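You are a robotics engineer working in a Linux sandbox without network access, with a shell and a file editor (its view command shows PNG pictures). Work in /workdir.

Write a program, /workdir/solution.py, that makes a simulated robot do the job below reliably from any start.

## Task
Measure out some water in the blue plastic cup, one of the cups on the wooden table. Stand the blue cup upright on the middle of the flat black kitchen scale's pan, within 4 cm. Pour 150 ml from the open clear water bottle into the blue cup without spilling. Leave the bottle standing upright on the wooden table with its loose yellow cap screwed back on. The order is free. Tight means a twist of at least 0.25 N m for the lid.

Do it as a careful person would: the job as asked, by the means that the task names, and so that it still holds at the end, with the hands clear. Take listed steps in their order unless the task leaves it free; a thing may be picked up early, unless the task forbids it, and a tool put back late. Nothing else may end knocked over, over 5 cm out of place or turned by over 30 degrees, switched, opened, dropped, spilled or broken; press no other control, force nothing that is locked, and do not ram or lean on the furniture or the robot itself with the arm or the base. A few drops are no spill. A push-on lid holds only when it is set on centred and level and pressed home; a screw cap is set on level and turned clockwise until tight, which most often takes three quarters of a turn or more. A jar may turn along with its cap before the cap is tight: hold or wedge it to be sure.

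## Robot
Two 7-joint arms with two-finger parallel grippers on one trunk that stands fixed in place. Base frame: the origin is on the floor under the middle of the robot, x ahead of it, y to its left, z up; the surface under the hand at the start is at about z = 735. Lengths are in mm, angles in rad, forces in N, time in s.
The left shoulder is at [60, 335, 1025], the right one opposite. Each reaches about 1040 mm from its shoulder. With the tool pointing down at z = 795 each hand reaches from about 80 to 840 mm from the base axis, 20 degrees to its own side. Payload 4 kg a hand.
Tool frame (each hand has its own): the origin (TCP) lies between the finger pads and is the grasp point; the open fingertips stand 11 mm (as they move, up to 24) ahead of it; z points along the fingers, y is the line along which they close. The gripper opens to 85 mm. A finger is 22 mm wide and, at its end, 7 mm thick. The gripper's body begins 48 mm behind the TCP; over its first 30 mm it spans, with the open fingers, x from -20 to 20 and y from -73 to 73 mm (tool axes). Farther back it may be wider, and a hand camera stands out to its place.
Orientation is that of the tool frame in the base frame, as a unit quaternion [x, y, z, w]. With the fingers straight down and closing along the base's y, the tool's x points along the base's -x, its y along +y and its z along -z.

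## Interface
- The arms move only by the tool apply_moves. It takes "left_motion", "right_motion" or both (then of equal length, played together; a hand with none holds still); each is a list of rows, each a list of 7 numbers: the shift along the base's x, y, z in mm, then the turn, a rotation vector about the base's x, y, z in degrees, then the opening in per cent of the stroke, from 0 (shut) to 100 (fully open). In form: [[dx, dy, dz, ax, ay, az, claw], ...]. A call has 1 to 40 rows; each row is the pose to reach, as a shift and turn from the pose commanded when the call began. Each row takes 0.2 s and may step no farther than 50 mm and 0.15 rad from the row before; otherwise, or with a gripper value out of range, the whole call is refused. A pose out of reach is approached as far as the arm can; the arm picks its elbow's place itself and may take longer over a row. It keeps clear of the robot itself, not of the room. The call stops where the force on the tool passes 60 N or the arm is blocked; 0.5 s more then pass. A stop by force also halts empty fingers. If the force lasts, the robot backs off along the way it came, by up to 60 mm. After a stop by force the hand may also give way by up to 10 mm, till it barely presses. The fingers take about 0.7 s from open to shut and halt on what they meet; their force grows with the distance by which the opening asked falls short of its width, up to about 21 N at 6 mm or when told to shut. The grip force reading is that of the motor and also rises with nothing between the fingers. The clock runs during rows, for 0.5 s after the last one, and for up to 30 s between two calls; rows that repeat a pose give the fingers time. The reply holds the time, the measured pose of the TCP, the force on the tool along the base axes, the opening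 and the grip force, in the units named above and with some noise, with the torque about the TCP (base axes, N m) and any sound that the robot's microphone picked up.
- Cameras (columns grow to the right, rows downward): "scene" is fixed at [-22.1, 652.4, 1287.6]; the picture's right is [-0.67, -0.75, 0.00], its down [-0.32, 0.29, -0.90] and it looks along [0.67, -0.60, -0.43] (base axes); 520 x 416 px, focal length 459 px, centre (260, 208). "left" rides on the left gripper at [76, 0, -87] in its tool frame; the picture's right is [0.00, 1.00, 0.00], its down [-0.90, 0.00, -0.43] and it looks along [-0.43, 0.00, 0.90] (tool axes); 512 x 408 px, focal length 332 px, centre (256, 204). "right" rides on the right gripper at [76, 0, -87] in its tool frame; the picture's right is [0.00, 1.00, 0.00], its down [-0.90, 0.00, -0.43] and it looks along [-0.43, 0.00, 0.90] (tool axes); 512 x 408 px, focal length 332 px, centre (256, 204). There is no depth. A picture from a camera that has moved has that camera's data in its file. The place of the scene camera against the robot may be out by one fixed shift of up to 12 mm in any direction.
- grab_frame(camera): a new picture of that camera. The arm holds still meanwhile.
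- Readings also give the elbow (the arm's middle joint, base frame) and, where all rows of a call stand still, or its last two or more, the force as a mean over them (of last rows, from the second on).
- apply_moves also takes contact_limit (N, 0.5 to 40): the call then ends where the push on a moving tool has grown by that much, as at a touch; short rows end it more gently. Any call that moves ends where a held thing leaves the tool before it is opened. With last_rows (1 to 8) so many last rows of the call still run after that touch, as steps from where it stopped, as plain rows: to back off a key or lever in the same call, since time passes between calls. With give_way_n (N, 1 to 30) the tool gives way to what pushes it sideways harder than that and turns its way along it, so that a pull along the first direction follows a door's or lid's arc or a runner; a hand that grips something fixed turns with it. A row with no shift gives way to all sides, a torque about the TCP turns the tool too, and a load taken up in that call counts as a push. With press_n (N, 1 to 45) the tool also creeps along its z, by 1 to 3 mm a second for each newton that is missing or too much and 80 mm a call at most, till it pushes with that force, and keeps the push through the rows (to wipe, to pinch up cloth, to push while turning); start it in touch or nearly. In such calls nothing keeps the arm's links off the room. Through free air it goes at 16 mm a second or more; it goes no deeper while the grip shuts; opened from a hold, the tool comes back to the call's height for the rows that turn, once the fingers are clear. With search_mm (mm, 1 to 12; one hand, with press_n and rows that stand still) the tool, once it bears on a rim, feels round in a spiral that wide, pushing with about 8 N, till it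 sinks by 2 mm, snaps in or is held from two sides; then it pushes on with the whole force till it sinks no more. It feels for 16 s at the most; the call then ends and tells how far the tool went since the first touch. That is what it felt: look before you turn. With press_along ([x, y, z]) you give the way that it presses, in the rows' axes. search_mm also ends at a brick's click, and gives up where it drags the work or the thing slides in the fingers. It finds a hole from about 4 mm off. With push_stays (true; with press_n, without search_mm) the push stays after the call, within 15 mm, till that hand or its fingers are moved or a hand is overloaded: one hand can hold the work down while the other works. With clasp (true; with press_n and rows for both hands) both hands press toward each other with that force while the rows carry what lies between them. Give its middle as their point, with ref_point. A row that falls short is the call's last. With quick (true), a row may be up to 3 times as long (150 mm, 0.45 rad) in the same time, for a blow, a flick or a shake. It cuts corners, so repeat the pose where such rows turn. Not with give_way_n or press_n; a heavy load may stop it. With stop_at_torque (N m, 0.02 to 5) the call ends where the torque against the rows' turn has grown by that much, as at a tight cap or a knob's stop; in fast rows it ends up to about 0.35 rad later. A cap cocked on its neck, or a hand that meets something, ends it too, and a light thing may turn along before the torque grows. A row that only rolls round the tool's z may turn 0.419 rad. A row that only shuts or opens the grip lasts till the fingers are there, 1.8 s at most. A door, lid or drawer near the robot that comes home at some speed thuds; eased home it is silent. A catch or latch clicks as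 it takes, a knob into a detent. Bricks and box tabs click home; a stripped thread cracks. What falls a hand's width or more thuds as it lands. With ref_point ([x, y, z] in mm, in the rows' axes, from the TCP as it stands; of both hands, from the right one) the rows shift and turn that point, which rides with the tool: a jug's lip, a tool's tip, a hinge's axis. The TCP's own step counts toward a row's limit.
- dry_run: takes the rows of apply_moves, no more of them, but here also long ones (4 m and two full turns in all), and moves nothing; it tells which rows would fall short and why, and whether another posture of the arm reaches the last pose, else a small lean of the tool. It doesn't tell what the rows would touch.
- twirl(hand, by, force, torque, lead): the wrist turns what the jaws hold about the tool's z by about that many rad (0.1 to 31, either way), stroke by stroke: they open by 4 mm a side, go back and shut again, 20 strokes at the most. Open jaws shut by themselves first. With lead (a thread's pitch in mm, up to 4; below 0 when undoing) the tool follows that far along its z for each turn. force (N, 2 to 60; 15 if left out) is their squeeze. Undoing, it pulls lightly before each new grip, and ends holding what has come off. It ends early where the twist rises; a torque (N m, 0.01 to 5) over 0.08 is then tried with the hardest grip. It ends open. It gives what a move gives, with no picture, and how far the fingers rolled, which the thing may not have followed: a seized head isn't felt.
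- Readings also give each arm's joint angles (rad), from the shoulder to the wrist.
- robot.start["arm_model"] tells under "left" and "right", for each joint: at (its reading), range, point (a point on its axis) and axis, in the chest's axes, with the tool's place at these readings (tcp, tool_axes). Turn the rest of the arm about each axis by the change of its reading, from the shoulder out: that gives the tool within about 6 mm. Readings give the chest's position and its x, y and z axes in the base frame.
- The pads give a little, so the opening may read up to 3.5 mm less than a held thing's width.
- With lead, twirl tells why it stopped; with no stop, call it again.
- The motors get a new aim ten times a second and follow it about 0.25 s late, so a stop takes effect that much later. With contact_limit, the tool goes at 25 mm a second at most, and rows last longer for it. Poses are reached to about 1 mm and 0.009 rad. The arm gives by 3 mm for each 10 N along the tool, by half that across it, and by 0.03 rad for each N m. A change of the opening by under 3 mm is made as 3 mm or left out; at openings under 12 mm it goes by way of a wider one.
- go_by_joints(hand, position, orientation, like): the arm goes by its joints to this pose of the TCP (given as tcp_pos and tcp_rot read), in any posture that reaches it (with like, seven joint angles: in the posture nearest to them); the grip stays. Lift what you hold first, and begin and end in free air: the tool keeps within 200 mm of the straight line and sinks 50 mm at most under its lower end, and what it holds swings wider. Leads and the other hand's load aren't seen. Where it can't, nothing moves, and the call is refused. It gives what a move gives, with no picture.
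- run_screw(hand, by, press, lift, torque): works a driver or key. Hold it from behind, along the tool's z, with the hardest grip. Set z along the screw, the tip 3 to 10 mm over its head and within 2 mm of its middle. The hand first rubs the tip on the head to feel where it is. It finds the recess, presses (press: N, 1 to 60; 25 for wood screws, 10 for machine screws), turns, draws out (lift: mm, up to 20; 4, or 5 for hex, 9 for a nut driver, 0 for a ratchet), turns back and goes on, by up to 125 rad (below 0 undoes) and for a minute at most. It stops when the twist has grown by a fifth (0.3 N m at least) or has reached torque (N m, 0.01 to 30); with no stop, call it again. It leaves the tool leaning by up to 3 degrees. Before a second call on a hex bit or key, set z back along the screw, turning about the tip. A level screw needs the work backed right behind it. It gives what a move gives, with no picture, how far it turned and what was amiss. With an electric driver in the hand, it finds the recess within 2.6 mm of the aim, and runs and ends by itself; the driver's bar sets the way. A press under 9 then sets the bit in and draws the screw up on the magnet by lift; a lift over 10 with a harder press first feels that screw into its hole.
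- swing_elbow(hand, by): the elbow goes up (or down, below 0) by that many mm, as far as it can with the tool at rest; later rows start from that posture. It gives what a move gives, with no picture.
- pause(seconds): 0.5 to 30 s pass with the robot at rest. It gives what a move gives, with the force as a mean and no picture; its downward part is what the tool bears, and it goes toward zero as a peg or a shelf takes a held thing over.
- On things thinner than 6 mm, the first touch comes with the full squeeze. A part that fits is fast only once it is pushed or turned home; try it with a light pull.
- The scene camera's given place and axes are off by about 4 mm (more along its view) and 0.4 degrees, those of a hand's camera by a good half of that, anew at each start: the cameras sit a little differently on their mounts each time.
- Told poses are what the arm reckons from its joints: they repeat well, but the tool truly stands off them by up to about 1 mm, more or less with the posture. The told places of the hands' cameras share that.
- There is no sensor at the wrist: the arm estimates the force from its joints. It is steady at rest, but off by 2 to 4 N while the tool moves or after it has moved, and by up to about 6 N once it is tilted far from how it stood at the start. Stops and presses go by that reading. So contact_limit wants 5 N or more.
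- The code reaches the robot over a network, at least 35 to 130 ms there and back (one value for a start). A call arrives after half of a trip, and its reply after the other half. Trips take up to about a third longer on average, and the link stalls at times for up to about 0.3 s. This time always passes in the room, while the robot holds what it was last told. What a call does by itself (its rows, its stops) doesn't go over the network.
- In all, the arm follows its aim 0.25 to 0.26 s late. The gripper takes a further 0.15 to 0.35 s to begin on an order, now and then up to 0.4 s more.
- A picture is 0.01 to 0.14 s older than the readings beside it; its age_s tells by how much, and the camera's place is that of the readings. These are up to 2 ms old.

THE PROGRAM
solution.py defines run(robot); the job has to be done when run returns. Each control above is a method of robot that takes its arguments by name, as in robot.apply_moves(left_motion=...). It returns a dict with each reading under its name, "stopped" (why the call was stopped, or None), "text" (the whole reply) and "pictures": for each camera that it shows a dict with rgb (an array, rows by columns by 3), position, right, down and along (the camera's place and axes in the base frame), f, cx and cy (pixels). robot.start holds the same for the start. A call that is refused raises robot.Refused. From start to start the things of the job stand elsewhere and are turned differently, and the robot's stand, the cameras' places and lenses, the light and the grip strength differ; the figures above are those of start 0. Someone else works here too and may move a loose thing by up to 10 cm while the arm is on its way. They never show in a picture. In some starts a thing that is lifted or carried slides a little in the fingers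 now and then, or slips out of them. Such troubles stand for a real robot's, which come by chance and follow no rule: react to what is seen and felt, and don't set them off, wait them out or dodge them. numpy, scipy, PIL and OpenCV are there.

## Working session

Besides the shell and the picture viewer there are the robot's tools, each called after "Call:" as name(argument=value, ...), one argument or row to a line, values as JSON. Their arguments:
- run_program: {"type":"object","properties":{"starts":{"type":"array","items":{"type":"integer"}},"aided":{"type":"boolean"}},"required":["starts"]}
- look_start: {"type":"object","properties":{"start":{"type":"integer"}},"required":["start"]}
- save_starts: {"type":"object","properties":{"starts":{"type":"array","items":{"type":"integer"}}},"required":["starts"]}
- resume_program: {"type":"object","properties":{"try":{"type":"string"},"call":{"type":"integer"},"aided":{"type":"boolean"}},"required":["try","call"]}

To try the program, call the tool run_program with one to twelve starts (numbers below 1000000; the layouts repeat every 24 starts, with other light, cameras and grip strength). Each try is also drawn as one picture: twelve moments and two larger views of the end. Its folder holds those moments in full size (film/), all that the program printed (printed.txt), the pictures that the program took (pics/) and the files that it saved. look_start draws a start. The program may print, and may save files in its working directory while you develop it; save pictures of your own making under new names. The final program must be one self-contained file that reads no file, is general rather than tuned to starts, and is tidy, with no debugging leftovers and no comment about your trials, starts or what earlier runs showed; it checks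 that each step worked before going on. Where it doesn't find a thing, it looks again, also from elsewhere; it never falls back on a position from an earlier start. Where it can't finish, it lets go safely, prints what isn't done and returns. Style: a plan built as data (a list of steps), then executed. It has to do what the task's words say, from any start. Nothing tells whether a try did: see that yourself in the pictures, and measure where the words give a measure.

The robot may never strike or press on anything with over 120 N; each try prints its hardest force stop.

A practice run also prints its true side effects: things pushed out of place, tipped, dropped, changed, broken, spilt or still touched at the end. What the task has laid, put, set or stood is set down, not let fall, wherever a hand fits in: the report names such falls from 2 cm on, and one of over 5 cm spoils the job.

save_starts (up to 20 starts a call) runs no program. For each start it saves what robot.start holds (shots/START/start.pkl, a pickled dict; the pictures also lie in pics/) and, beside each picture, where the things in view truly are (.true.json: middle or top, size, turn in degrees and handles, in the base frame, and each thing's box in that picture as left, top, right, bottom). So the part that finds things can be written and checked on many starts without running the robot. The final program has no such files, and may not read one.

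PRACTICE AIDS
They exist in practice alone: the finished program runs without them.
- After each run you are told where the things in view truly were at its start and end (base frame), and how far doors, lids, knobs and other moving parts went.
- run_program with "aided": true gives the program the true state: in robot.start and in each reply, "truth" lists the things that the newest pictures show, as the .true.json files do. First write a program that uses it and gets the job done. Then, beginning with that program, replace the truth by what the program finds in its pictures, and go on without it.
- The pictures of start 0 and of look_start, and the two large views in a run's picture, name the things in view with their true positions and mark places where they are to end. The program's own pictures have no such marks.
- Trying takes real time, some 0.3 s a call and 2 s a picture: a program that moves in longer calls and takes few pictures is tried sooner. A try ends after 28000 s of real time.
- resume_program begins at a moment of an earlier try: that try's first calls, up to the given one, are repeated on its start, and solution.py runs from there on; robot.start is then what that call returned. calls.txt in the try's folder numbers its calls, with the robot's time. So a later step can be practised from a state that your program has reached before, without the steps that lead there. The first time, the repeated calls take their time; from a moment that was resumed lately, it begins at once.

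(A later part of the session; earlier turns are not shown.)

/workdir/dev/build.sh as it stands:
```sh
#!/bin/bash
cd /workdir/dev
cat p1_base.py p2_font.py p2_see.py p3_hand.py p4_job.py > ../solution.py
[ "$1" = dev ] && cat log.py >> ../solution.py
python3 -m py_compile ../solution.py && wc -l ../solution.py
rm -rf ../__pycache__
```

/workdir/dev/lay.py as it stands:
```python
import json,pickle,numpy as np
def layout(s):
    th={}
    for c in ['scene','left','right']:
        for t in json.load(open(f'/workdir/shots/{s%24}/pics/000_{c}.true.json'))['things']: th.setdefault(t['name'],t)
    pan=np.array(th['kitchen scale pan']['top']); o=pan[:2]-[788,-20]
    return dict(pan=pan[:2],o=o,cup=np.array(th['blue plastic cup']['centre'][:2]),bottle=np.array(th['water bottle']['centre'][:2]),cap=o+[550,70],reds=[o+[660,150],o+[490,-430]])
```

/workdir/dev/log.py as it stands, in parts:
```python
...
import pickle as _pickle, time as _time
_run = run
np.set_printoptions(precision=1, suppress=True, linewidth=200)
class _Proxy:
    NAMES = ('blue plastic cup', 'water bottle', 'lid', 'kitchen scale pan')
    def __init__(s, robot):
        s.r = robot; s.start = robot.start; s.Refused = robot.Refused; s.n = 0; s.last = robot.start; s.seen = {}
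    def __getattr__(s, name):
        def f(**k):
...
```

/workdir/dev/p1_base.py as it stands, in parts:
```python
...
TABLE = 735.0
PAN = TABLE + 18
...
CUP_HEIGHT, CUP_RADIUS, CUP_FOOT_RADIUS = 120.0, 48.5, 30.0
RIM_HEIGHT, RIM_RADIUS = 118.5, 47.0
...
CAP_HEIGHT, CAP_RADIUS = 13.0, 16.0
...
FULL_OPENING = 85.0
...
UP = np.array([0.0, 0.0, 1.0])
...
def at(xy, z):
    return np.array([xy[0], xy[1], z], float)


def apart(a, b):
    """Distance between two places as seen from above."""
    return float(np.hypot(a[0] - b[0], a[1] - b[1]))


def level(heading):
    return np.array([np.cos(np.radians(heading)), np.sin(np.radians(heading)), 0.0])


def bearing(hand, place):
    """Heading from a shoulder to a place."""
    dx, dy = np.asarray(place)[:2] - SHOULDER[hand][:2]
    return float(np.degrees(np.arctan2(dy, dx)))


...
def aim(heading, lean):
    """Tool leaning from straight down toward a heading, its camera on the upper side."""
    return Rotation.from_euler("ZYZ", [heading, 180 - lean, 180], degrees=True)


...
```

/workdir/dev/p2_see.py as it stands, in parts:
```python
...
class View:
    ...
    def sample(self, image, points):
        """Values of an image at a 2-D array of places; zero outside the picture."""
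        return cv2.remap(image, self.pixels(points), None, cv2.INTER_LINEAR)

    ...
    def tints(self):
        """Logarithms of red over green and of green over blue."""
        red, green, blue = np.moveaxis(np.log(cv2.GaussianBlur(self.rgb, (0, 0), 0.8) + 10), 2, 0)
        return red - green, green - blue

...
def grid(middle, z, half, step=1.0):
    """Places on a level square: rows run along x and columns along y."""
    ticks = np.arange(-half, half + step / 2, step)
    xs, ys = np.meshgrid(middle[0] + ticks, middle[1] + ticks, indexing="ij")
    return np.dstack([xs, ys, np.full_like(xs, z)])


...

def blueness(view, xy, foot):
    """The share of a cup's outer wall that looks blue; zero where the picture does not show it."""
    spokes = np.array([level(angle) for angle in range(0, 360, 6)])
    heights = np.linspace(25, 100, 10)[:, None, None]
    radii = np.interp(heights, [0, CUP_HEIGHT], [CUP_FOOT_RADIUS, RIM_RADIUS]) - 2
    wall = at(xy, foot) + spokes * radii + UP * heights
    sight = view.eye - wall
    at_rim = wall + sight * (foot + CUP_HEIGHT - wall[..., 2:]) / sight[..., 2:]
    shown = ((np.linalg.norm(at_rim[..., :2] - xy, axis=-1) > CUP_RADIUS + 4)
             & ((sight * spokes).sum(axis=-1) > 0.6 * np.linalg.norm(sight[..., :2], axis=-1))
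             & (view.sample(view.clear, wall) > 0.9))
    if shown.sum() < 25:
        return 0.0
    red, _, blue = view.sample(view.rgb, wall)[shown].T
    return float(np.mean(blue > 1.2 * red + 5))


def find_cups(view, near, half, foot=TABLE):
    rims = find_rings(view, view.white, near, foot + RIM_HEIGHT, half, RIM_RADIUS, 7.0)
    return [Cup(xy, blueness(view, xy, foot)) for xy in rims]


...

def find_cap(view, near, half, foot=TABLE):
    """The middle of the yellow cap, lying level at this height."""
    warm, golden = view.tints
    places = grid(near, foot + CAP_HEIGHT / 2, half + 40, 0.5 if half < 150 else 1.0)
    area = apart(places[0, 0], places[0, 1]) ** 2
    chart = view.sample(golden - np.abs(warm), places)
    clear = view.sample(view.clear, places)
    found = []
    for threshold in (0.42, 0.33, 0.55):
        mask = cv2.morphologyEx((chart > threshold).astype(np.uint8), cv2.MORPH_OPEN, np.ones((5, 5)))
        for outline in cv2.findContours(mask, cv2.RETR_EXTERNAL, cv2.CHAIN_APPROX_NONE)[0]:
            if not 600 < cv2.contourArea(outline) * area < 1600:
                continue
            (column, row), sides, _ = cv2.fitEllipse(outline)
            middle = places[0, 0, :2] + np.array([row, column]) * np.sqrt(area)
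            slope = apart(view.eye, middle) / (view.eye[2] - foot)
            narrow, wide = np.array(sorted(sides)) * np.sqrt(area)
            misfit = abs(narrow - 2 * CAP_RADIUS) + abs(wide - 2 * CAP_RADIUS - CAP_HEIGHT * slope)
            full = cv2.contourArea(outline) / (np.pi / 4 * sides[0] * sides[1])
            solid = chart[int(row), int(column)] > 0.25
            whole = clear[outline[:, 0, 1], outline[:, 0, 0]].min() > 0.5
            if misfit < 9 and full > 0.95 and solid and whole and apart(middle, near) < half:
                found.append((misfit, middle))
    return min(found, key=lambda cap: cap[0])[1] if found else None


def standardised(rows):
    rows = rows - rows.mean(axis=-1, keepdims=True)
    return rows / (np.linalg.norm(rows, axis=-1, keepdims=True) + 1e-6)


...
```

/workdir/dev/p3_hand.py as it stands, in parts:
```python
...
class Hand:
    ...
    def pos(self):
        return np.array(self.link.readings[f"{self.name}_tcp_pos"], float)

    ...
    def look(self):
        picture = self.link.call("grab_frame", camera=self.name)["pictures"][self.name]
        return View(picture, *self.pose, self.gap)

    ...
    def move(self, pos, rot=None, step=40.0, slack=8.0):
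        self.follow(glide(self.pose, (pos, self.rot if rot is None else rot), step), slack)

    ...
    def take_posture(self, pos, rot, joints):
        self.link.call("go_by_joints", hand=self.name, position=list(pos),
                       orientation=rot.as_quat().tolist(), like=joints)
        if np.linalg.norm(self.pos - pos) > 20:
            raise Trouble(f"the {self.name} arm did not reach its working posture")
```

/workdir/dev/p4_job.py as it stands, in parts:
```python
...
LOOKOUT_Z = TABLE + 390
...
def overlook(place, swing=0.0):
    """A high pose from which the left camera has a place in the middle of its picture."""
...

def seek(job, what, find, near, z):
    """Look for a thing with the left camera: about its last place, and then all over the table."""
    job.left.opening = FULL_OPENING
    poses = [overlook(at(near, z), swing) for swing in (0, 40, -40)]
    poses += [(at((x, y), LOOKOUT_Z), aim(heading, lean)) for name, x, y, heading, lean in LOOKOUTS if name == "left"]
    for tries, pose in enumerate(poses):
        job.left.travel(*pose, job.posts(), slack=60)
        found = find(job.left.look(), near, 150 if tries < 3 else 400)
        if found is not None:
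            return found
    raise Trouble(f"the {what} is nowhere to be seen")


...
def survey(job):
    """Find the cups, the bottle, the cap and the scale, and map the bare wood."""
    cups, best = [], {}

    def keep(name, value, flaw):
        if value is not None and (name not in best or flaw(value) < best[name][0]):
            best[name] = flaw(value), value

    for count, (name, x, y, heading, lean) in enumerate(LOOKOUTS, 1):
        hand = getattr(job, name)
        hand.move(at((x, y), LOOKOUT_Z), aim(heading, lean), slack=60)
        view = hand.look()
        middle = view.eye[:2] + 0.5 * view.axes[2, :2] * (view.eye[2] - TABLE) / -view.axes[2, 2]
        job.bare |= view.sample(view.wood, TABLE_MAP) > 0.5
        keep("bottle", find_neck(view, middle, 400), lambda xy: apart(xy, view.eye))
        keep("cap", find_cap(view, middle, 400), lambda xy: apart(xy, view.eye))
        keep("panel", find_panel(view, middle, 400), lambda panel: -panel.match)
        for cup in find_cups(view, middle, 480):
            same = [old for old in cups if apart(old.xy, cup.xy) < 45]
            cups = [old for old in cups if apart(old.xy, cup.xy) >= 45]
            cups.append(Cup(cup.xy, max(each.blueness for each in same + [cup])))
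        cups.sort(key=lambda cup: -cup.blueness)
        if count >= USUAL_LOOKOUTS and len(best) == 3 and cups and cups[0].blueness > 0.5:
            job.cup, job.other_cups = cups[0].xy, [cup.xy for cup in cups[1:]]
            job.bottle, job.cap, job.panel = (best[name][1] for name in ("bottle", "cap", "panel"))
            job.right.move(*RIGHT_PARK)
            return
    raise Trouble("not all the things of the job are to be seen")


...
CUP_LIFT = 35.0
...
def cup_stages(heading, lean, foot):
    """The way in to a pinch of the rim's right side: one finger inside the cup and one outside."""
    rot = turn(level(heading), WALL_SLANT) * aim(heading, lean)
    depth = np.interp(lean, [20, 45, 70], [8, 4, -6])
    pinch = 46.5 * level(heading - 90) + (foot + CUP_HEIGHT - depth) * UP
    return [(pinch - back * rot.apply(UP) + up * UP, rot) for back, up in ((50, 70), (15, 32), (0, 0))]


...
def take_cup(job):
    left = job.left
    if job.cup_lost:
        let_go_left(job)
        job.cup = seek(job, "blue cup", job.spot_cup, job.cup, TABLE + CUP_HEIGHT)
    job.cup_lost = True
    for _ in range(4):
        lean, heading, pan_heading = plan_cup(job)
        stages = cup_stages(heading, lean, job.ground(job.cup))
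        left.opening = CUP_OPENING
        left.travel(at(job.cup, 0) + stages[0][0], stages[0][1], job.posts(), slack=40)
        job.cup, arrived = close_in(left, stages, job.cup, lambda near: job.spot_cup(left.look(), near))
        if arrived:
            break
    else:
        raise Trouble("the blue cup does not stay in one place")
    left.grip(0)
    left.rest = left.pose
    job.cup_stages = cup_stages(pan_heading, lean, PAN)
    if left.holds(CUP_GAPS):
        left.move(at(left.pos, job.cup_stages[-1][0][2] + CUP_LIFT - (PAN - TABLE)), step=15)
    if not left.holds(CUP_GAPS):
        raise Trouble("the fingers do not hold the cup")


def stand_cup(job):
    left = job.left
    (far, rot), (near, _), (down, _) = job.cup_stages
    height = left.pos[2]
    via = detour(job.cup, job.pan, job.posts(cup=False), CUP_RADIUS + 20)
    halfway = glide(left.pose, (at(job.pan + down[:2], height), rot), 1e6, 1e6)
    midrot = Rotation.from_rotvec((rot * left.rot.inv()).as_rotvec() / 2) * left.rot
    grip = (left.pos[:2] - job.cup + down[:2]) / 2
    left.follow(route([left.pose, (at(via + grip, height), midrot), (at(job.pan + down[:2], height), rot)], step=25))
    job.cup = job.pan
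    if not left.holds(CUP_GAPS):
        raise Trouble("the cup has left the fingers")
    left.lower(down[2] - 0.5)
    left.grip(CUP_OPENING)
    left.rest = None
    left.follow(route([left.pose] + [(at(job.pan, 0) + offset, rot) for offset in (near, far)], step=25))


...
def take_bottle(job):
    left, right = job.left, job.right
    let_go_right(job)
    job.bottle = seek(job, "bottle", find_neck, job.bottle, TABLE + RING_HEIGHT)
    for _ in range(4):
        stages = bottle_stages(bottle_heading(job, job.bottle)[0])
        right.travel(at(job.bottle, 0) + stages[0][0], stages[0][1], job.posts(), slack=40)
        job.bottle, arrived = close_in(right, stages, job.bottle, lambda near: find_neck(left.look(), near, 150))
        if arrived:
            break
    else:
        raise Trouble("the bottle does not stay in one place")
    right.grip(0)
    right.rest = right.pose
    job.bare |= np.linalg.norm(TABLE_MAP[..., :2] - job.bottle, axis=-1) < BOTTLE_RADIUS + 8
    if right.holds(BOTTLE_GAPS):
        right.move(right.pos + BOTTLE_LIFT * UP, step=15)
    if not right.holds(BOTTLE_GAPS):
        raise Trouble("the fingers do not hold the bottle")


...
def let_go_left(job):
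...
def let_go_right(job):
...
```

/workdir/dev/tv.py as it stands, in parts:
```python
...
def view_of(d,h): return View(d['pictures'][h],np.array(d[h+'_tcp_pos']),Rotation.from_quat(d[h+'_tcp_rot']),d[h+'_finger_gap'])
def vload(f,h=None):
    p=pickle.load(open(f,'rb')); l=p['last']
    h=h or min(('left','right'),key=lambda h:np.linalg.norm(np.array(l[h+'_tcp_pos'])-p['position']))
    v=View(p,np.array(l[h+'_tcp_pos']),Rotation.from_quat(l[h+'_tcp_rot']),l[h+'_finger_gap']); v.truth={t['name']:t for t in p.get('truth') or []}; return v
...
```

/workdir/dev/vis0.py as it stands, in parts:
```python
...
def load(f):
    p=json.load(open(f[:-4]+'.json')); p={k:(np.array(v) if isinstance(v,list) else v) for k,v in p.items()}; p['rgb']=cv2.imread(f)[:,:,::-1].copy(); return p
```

View /workdir/dev/g.png

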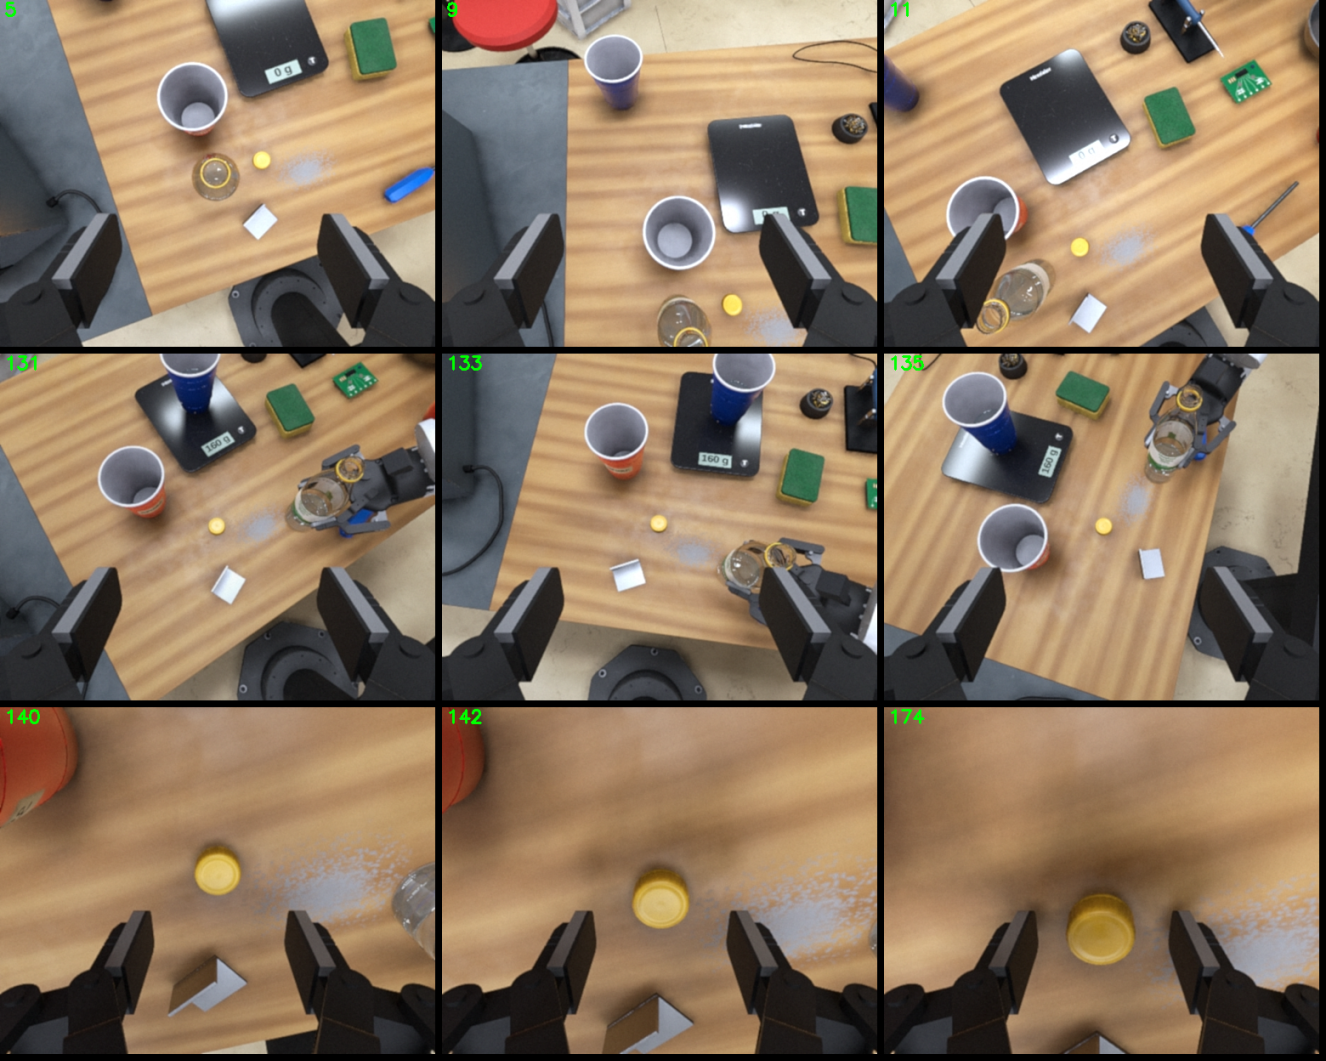

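```bash
cd /workdir/dev; cat > t3.py <<'EOF'
from tv import *
def stats(view,xy,foot=TABLE):
    spokes = np.array([level(angle) for angle in range(0, 360, 6)])
    heights = np.linspace(25, 100, 10)[:, None, None]
    radii = np.interp(heights, [0, CUP_HEIGHT], [CUP_FOOT_RADIUS, RIM_RADIUS]) - 2
    wall = at(xy, foot) + spokes * radii + UP * heights
    sight = view.eye - wall
    at_rim = wall + sight * (foot + CUP_HEIGHT - wall[..., 2:]) / sight[..., 2:]
    shown = ((np.linalg.norm(at_rim[..., :2] - xy, axis=-1) > CUP_RADIUS + 4)
             & ((sight * spokes).sum(axis=-1) > 0.6*np.linalg.norm(sight[...,:2],axis=-1)) & (view.sample(view.clear, wall) > 0.9))
    if shown.sum()<10: return None
    c=np.log(view.sample(view.rgb,wall)[shown]+10)
    return int(shown.sum()), np.round(np.percentile(c[:,2]-c[:,0],[25,50,75]),2).tolist(), np.round(np.percentile(c[:,2]-c[:,1],[25,50,75]),2).tolist()
for n in (5,7,9,11,13,15,17):
    v=vload(f'/workdir/runs/010_start1/v{n:03d}.pkl')
    print(n,[(c.xy,round(c.blueness,2),stats(v,c.xy)) for c in find_cups(v,np.array([700,-80.]),520)])
for s in (0,2,9,16,19,20,21,22):
    d=pickle.load(open(f'/workdir/shots/{s}/start.pkl','rb')); v=view_of(d,'left')
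    print(s,[(round(c.blueness,2),stats(v,c.xy)) for c in find_cups(v,np.array([700,-80.]),520)])
for n in (131,133,135,140,142,174):
    v=vload(f'/workdir/runs/010_start1/v{n:03d}.pkl'); w,g=v.tints
    pl=at([551,19],748)+np.array([[[x,0,0] for x in range(-20,21,4)]])
    print(n,np.round(v.sample(g-abs(w),pl)[0],2).tolist(),v.sample(v.rgb,pl)[0,:,1].astype(int))
EOF
python3 t3.py
```

```text
5 [(array([662.3,  99. ]), 0.0, (13, [-0.55, -0.5, -0.48], [-0.16, -0.16, -0.15]))]
7 [(array([ 489.7, -481.9]), 0.0, (96, [-1.13, -1.1, -1.04], [-0.43, -0.42, -0.41]))]
9 [(array([662.6,  99.8]), 0.0, None), (array([961.1, 177.2]), 0.24, (160, [-0.05, 0.08, 0.21], [0.13, 0.24, 0.32]))]
11 [(array([661.6,  98.9]), 0.0, (64, [-1.08, -1.03, -0.92], [-0.4, -0.38, -0.31]))]
13 [(array([960.4, 176.9]), 0.01, (149, [-0.18, -0.11, -0.06], [0.03, 0.08, 0.12])), (array([662.6,  99.8]), 0.0, None)]
15 [(array([959., 175.]), 0.03, (149, [-0.17, -0.11, -0.03], [0.05, 0.09, 0.15])), (array([661.2,  98.3]), 0.0, (11, [-0.94, -0.91, -0.9], [-0.3, -0.27, -0.25]))]
17 [(array([662.8,  99.5]), 0.0, (93, [-1.17, -1.06, -0.88], [-0.38, -0.34, -0.24])), (array([961.3, 176.2]), 0.55, (161, [0.06, 0.24, 0.38], [0.22, 0.34, 0.43]))]
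0 [(0.0, (168, [-1.65, -1.49, -0.76], [-0.42, -0.34, -0.28])), (0.79, (170, [0.31, 0.6, 0.79], [0.39, 0.54, 0.62]))]
2 [(0.72, (160, [0.18, 0.42, 0.63], [0.29, 0.42, 0.51])), (0.0, (160, [-1.41, -0.6, -0.21], [-0.35, -0.24, -0.13]))]
9 [(0.0, (160, [-1.38, -1.23, -0.83], [-0.44, -0.4, -0.32])), (0.77, (170, [0.24, 0.51, 0.68], [0.33, 0.48, 0.58]))]
16 [(0.0, (147, [-1.18, -1.07, -0.64], [-0.39, -0.34, -0.28])), (0.72, (170, [0.17, 0.49, 0.69], [0.28, 0.48, 0.59]))]
19 [(0.0, (160, [-1.32, -1.15, -0.69], [-0.42, -0.38, -0.31])), (0.43, (160, [-0.19, 0.15, 0.59], [0.04, 0.29, 0.52]))]
20 [(0.0, (133, [-1.12, -1.01, -0.57], [-0.38, -0.33, -0.24])), (0.42, (151, [-0.11, 0.19, 0.37], [0.02, 0.25, 0.39]))]
21 [(0.0, (160, [-1.42, -1.23, -0.73], [-0.48, -0.43, -0.37])), (0.52, (160, [-0.13, 0.25, 0.48], [0.05, 0.32, 0.48]))]
22 [(0.0, (160, [-1.39, -1.22, -0.74], [-0.41, -0.36, -0.3])), (0.6, (165, [-0.02, 0.33, 0.61], [0.14, 0.39, 0.55]))]
131 [-0.009999999776482582, 0.28999999165534973, 0.4300000071525574, 0.2800000011920929, 0.23000000417232513, 0.25, 0.23000000417232513, 0.25, 0.3499999940395355, 0.18000000715255737, -0.0] [141 123 212 234 239 226 231 237 215 168 152]
133 [-0.03999999910593033, 0.11999999731779099, 0.4300000071525574, 0.3400000035762787, 0.23000000417232513, 0.25, 0.25999999046325684, 0.2800000011920929, 0.3499999940395355, 0.27000001072883606, 0.029999999329447746] [150  99 177 227 244 233 231 237 222 195 157]
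135 [0.05000000074505806, 0.3799999952316284, 0.44999998807907104, 0.44999998807907104, 0.41999998688697815, 0.4000000059604645, 0.36000001430511475, 0.4099999964237213, 0.4000000059604645, 0.10000000149011612, -0.009999999776482582] [134 166 228 228 234 228 237 231 219 156 149]
140 [-0.03999999910593033, -0.03999999910593033, 0.5199999809265137, 0.36000001430511475, 0.30000001192092896, 0.3799999952316284, 0.3499999940395355, 0.4399999976158142, 0.5799999833106995, 0.7900000214576721, 0.49000000953674316] [110 116 171 190 196 191 198 195 179 130  86]
142 [-0.009999999776482582, -0.019999999552965164, 0.49000000953674316, 0.36000001430511475, 0.33000001311302185, 0.2800000011920929, 0.28999999165534973, 0.3100000023841858, 0.6800000071525574, 0.800000011920929, 0.800000011920929] [109 109 170 181 181 186 184 188 156 112  66]
174 [0.019999999552965164, 0.009999999776482582, 0.47999998927116394, 0.49000000953674316, 0.5400000214576721, 0.5099999904632568, 0.7400000095367432, 0.8399999737739563, 0.8399999737739563, 0.8999999761581421, 0.8500000238418579] [108  99 156 154 143 138 126 123 130 113  66]
```

```bash
cd /workdir/dev; python3 - <<'EOF'
s=open('p2_see.py').read()
a=s.index('def blueness'); b=s.index('def find_cups')
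s=s[:a]+'''def blueness(view, xy, foot):
    """How much bluer than its white rim a cup's outer wall is; zero where that is not shown."""
    spokes = np.array([level(angle) for angle in range(0, 360, 6)])
    heights = np.linspace(25, 100, 10)[:, None, None]
    radii = np.interp(heights, [0, CUP_HEIGHT], [CUP_FOOT_RADIUS, RIM_RADIUS]) - 2
    wall = at(xy, foot) + spokes * radii + UP * heights
    rim = at(xy, foot + RIM_HEIGHT) + spokes[None] * RIM_RADIUS
    sight = view.eye - wall
    at_rim = wall + sight * (foot + CUP_HEIGHT - wall[..., 2:]) / sight[..., 2:]
    shown = ((np.linalg.norm(at_rim[..., :2] - xy, axis=-1) > CUP_RADIUS + 4)
             & ((sight * spokes).sum(axis=-1) > 0.6 * np.linalg.norm(sight[..., :2], axis=-1))
             & (view.sample(view.clear, wall) > 0.9))
    if shown.sum() < 25:
        return 0.0
    golden = view.tints[1]
    return float(np.median(view.sample(golden, rim)) - np.percentile(view.sample(golden, wall)[shown], 30))


'''+s[b:]
a=s.index('def find_cap'); b=s.index('def standardised')
s=s[:a]+'''def find_cap(view, near, half, foot=TABLE):
    """The middle of the yellow cap, lying level at this height."""
    warm, golden = view.tints
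    pitch = 0.5 if half < 160 else 1.0
    places = grid(near, foot + CAP_HEIGHT / 2, half + 40, pitch)
    chart = view.sample(golden - np.abs(warm), places)
    clear = view.sample(view.clear, places)
    found = []
    for threshold in (0.2, 0.27, 0.34, 0.42, 0.55):
        mask = cv2.morphologyEx((chart > threshold).astype(np.uint8), cv2.MORPH_OPEN, np.ones((5, 5)))
        for outline in cv2.findContours(mask, cv2.RETR_EXTERNAL, cv2.CHAIN_APPROX_NONE)[0]:
            area = cv2.contourArea(outline) * pitch ** 2
            if not 600 < area < 1600:
                continue
            (column, row), sides, _ = cv2.fitEllipse(outline)
            middle = places[0, 0, :2] + pitch * np.array([row, column])
            narrow, wide = pitch * np.sort(sides)
            slope = apart(view.eye, middle) / (view.eye[2] - foot)
            misfit = abs(narrow - 2 * CAP_RADIUS) + abs(wide - 2 * CAP_RADIUS - CAP_HEIGHT * slope)
            if misfit > 9 or area < 0.95 * np.pi / 4 * narrow * wide or apart(middle, near) > half:
                continue
            core = chart[np.linalg.norm(places[..., :2] - middle, axis=-1) < 0.5 * CAP_RADIUS]
            if core.mean() > 0.17 and clear[outline[:, 0, 1], outline[:, 0, 0]].min() > 0.5:
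                found.append((misfit, middle))
    return min(found, key=lambda cap: cap[0])[1] if found else None


'''+s[b:]
open('p2_see.py','w').write(s)
s=open('p4_job.py').read()
s=s.replace('cups[0].blueness > 0.5','cups[0].blueness > 0.15')
s=s.replace('''            same = [old for old in cups if apart(old.xy, cup.xy) < 45]''','''            same = [old for old in cups if apart(old.xy, cup.xy) < 45]''')
s=s.replace('''    let_go_right(job)
    job.bottle = seek(''','''    let_go_right(job)
    reset_left_arm(job, job.bottle)
    job.bottle = seek(''')
s=s.replace('''    let_go_left(job)
    job.cap = seek(''','''    let_go_left(job)
    reset_left_arm(job, job.cap)
    job.cap = seek(''')
s=s.replace('''def seek(job, what''','''def reset_left_arm(job, xy):
    """Raise the left hand and bring its arm back to the posture with the elbow up, facing a place."""
    left = job.left
    left.opening = FULL_OPENING
    if left.pos[2] < LOOKOUT_Z - 20:
        left.move(at(left.pos, LOOKOUT_Z), aim(bearing("left", left.pos), 40), slack=100)
    joints = [-np.radians(bearing("left", xy)), 0.2, 0.0, 1.7, 0.0, 0.7, 0.0]
    left.take_posture(*overlook(at(xy, TABLE + CUP_HEIGHT)), joints)


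def seek(job, what''')
s=s.replace('''        left.move(at(left.pos, job.cup_stages[-1][0][2] + CUP_LIFT - (PAN - TABLE)), step=15)
''','''        left.move(at(left.pos, job.cup_stages[-1][0][2] + CUP_LIFT - (PAN - TABLE)), step=15)
        left.look()
''')
s=s.replace('''    job.cup = job.pan
''','''    job.cup = job.pan
    left.look()
''')
open('p4_job.py','w').write(s)
EOF
cat > t4.py <<'EOF'
from tv import *
for f in sorted(glob.glob('/workdir/runs/010_start1/v*.pkl')):
    v=vload(f); n=int(f[-7:-4])
    if n<20: print(n,[(c.xy,round(c.blueness,2)) for c in find_cups(v,np.array([700,-80.]),520)],find_cap(v,np.array([600,0.]),400))
    if 129<n<175: print(n,find_cap(v,np.array([550,20.]),140))
    if n in (124,129,131,133,192): print(n,'top',find_cap(v,np.array([480,-122.]),25,938.5))
EOF
python3 t4.py; python3 tv.py | cut -c1-130; ./build.sh dev
```

```text
5 [(array([662.3,  99. ]), 0.0)] [551.9  18.5]
7 [(array([ 489.7, -481.9]), -0.42)] [547.7  20.4]
9 [(array([662.6,  99.8]), 0.0), (array([961.1, 177.2]), 0.28)] [552.2  19.4]
11 [(array([661.6,  98.9]), -0.31)] [551.5  18.8]
13 [(array([960.4, 176.9]), 0.1), (array([662.6,  99.8]), 0.0)] None
15 [(array([959., 175.]), 0.13), (array([661.2,  98.3]), 0.0)] None
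17 [(array([662.8,  99.5]), -0.26), (array([961.3, 176.2]), 0.39)] None
129 top None
131 [552.   18.7]
131 top None
133 [553.6  20.4]
133 top None
135 [550.   17.2]
138 [551.9  19.1]
140 [551.8  18.8]
142 [551.5  19. ]
146 [551.9  18. ]
148 [553.5  20.4]
150 [550.2  17.3]
153 [551.9  19.1]
155 [551.5  18.9]
157 [551.6  18.6]
161 [552.6  18.6]
163 [553.5  20.2]
165 [549.8  17.4]
168 [551.7  18.9]
170 [551.5  19.1]
172 [551.4  18.7]
174 [551.2  19. ]
192 top [ 480.9 -123.5]
0 r cups [(4, -0.4, '')] neck [2.4 4.1] cap - pan ('[3.5 2.9]', 0, 0, 0.96) 3.3
0 l cups [(6, -0.28, ''), (7, 0.6, 'B')] neck [-4.7  5. ] cap [-3.8  3.2] pan None 2.8
1 r cups [] neck [1.8 5.3] cap [2.1 3.4] pan ('[2.  3.1]', 0, 0, 0.96) 2.7
1 l cups [(4, -0.24, ''), (5, 0.58, 'B')] neck [-2.4  1.6] cap [-2.8  1.1] pan None 2.1
2 r cups [(6, -0.36, '')] neck - cap [-4.8 -0.8] pan ('[-7.  -1.5]', 0, 0, 0.97) 2.3
2 l cups [(4, 0.48, 'B'), (2, -0.12, '')] neck [-0.7  0.5] cap [-2.  -0.2] pan None 2.6
3 r cups [(5, -0.36, '')] neck [-0.3  1.3] cap - pan ('[-3.   1.9]', 0, 0, 0.97) 2.5
3 l cups [(1, -0.27, ''), (1, 0.63, 'B')] neck - cap [ 0.9 -1.2] pan ('[ 0.2 -0.6]', 0, 0, 0.95) 2.9
4 r cups [] neck [2.6 2.9] cap [2.8 4.7] pan ('[1.5 3.5]', 0, 0, 0.96) 2.9
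5 r cups [(2, -0.39, '')] neck [-1.3  1.3] cap - pan ('[-2.2 -0.1]', 0, 0, 0.97) 2.8
6 r cups [(3, -0.36, '')] neck [2.7 1.1] cap [4.1 1.4] pan ('[2.5 0.4]', 0, 0, 0.96) 2.1
7 r cups [(2, -0.42, '')] neck [ 2.2 -1.2] cap - pan ('[-0.4 -1.5]', 0, 0, 0.96) 1.7
7 l cups [(2, -0.31, '')] neck - cap [-1.9 -3. ] pan None 2.6
8 r cups [(2, -0.43, '')] neck [0.6 1.8] cap [1.9 1.3] pan ('[-0.5 -0.4]', 0, 0, 0.97) 3.0
9 r cups [(8, -0.36, '')] neck [-4.2 -3.6] cap [-5.  -4.1] pan ('[-6. -4.]', 0, 0, 0.96) 2.5
9 l cups [(2, -0.34, ''), (2, 0.57, 'B')] neck [ 1.4 -2.2] cap [ 1.7 -1.1] pan None 3.2
10 r cups [(7, -0.39, '')] neck [-1.1  3.5] cap [-1.2  4.3] pan None 2.3
10 l cups [(5, -0.32, '')] neck - cap [ 3.6 -0.7] pan None 1.8
11 r cups [(4, -0.41, '')] neck [5.6 2.1] cap [4.1 2.1] pan None 1.7
12 r cups [(7, -0.41, '')] neck [9.  2.9] cap [6.2 5. ] pan None 1.8
12 l cups [(2, -0.33, '')] neck - cap [-0.8  0.2] pan None 2.7
13 r cups [(1, -0.37, '')] neck [0.4 1.3] cap [0.4 0.9] pan None 2.4
14 r cups [(4, -0.32, '')] neck [0.5 3. ] cap [1.  1.7] pan ('[1. 1.]', 0, 0, 0.95) 3.1
14 l cups [(6, -0.26, '')] neck [-2.8  2.3] cap [-3.6  0.7] pan None 2.5
15 r cups [(4, -0.41, '')] neck [1.7 2. ] cap [1.7 1.8] pan None 3.6
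16 r cups [] neck [ 2.8 -3. ] cap [ 2.5 -3.8] pan ('[ 0.6 -6.7]', -1, 0, 0.88) 3.4
16 l cups [(5, -0.32, ''), (7, 0.55, 'B')] neck [-3.4 -0.8] cap [-4.6 -0.6] pan ('[-6.   1.4]', 0, 0, 0.97) 4.4
17 r cups [(3, -0.38, ''), (2, -0.45, '')] neck [-2.3 -1. ] cap [-2.1 -0.2] pan ('[-3.5 -1.3]', 0, 0, 0.95) 4.0
17 l cups [(2, -0.37, '')] neck - cap [-1.6 -1.7] pan ('[-3.  -1.1]', 0, 0, 0.95) 2.3
18 r cups [] neck [0. 1.] cap [-0.3  1.3] pan ('[-2.5 -0.4]', 0, 0, 0.97) 2.0
18 l cups [(3, -0.33, '')] neck - cap [ 2.6 -0.3] pan None 2.5
19 r cups [] neck [-0.1 -2.5] cap [-0.8 -3.9] pan ('[-2.  -4.6]', 0, 0, 0.97) 3.8
19 l cups [(6, -0.3, ''), (4, 0.44, 'B')] neck - cap [-4.4  4. ] pan None 4.4
20 r cups [(3, -0.45, ''), (8, -0.35, '')] neck [ 1.5 -3.5] cap [ 3.5 -4.6] pan None 3.4
20 l cups [(2, -0.32, ''), (3, 0.28, 'B')] neck - cap [1.1 1.3] pan ('[-1.   3.5]', 0, 0, 0.98) 2.5
21 r cups [(1, -0.46, '')] neck - cap [-1.3  0.8] pan None 3.3
21 l cups [(2, -0.34, ''), (2, 0.47, 'B')] neck - cap [-0.8 -0.1] pan ('[-2.3  4.1]', 2, 0, 0.91) 2.3
22 r cups [(5, -0.41, ''), (2, -0.34, '')] neck [ 0.9 -0.1] cap [2.  1.1] pan ('[-1.  -2.4]', -1, 0, 0.94) 2.4
22 l cups [(4, -0.33, ''), (6, 0.48, 'B')] neck - cap [-3.2 -1.6] pan None 2.2
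23 r cups [] neck [ 3.4 -3.5] cap [2.2 0.2] pan ('[ 0.9 -3.4]', -1, 0, 0.94) 3.5
1205 ../solution.py
```

```bash
cd /workdir/dev; python3 - <<'EOF'
s=open('log.py').read()
s=s.replace("_run = run\n","""_run = run
_print = print
_log = open('log.txt', 'w')
def print(*a):
    _print(*a, file=_log, flush=True)
    if isinstance(a[0], str) and a[0].startswith(('Could', 'Not done', 'The cap')): _print(a[0][:160])
""")
open('log.py','w').write(s)
EOF
./build.sh dev
```

```text
1210 ../solution.py
```

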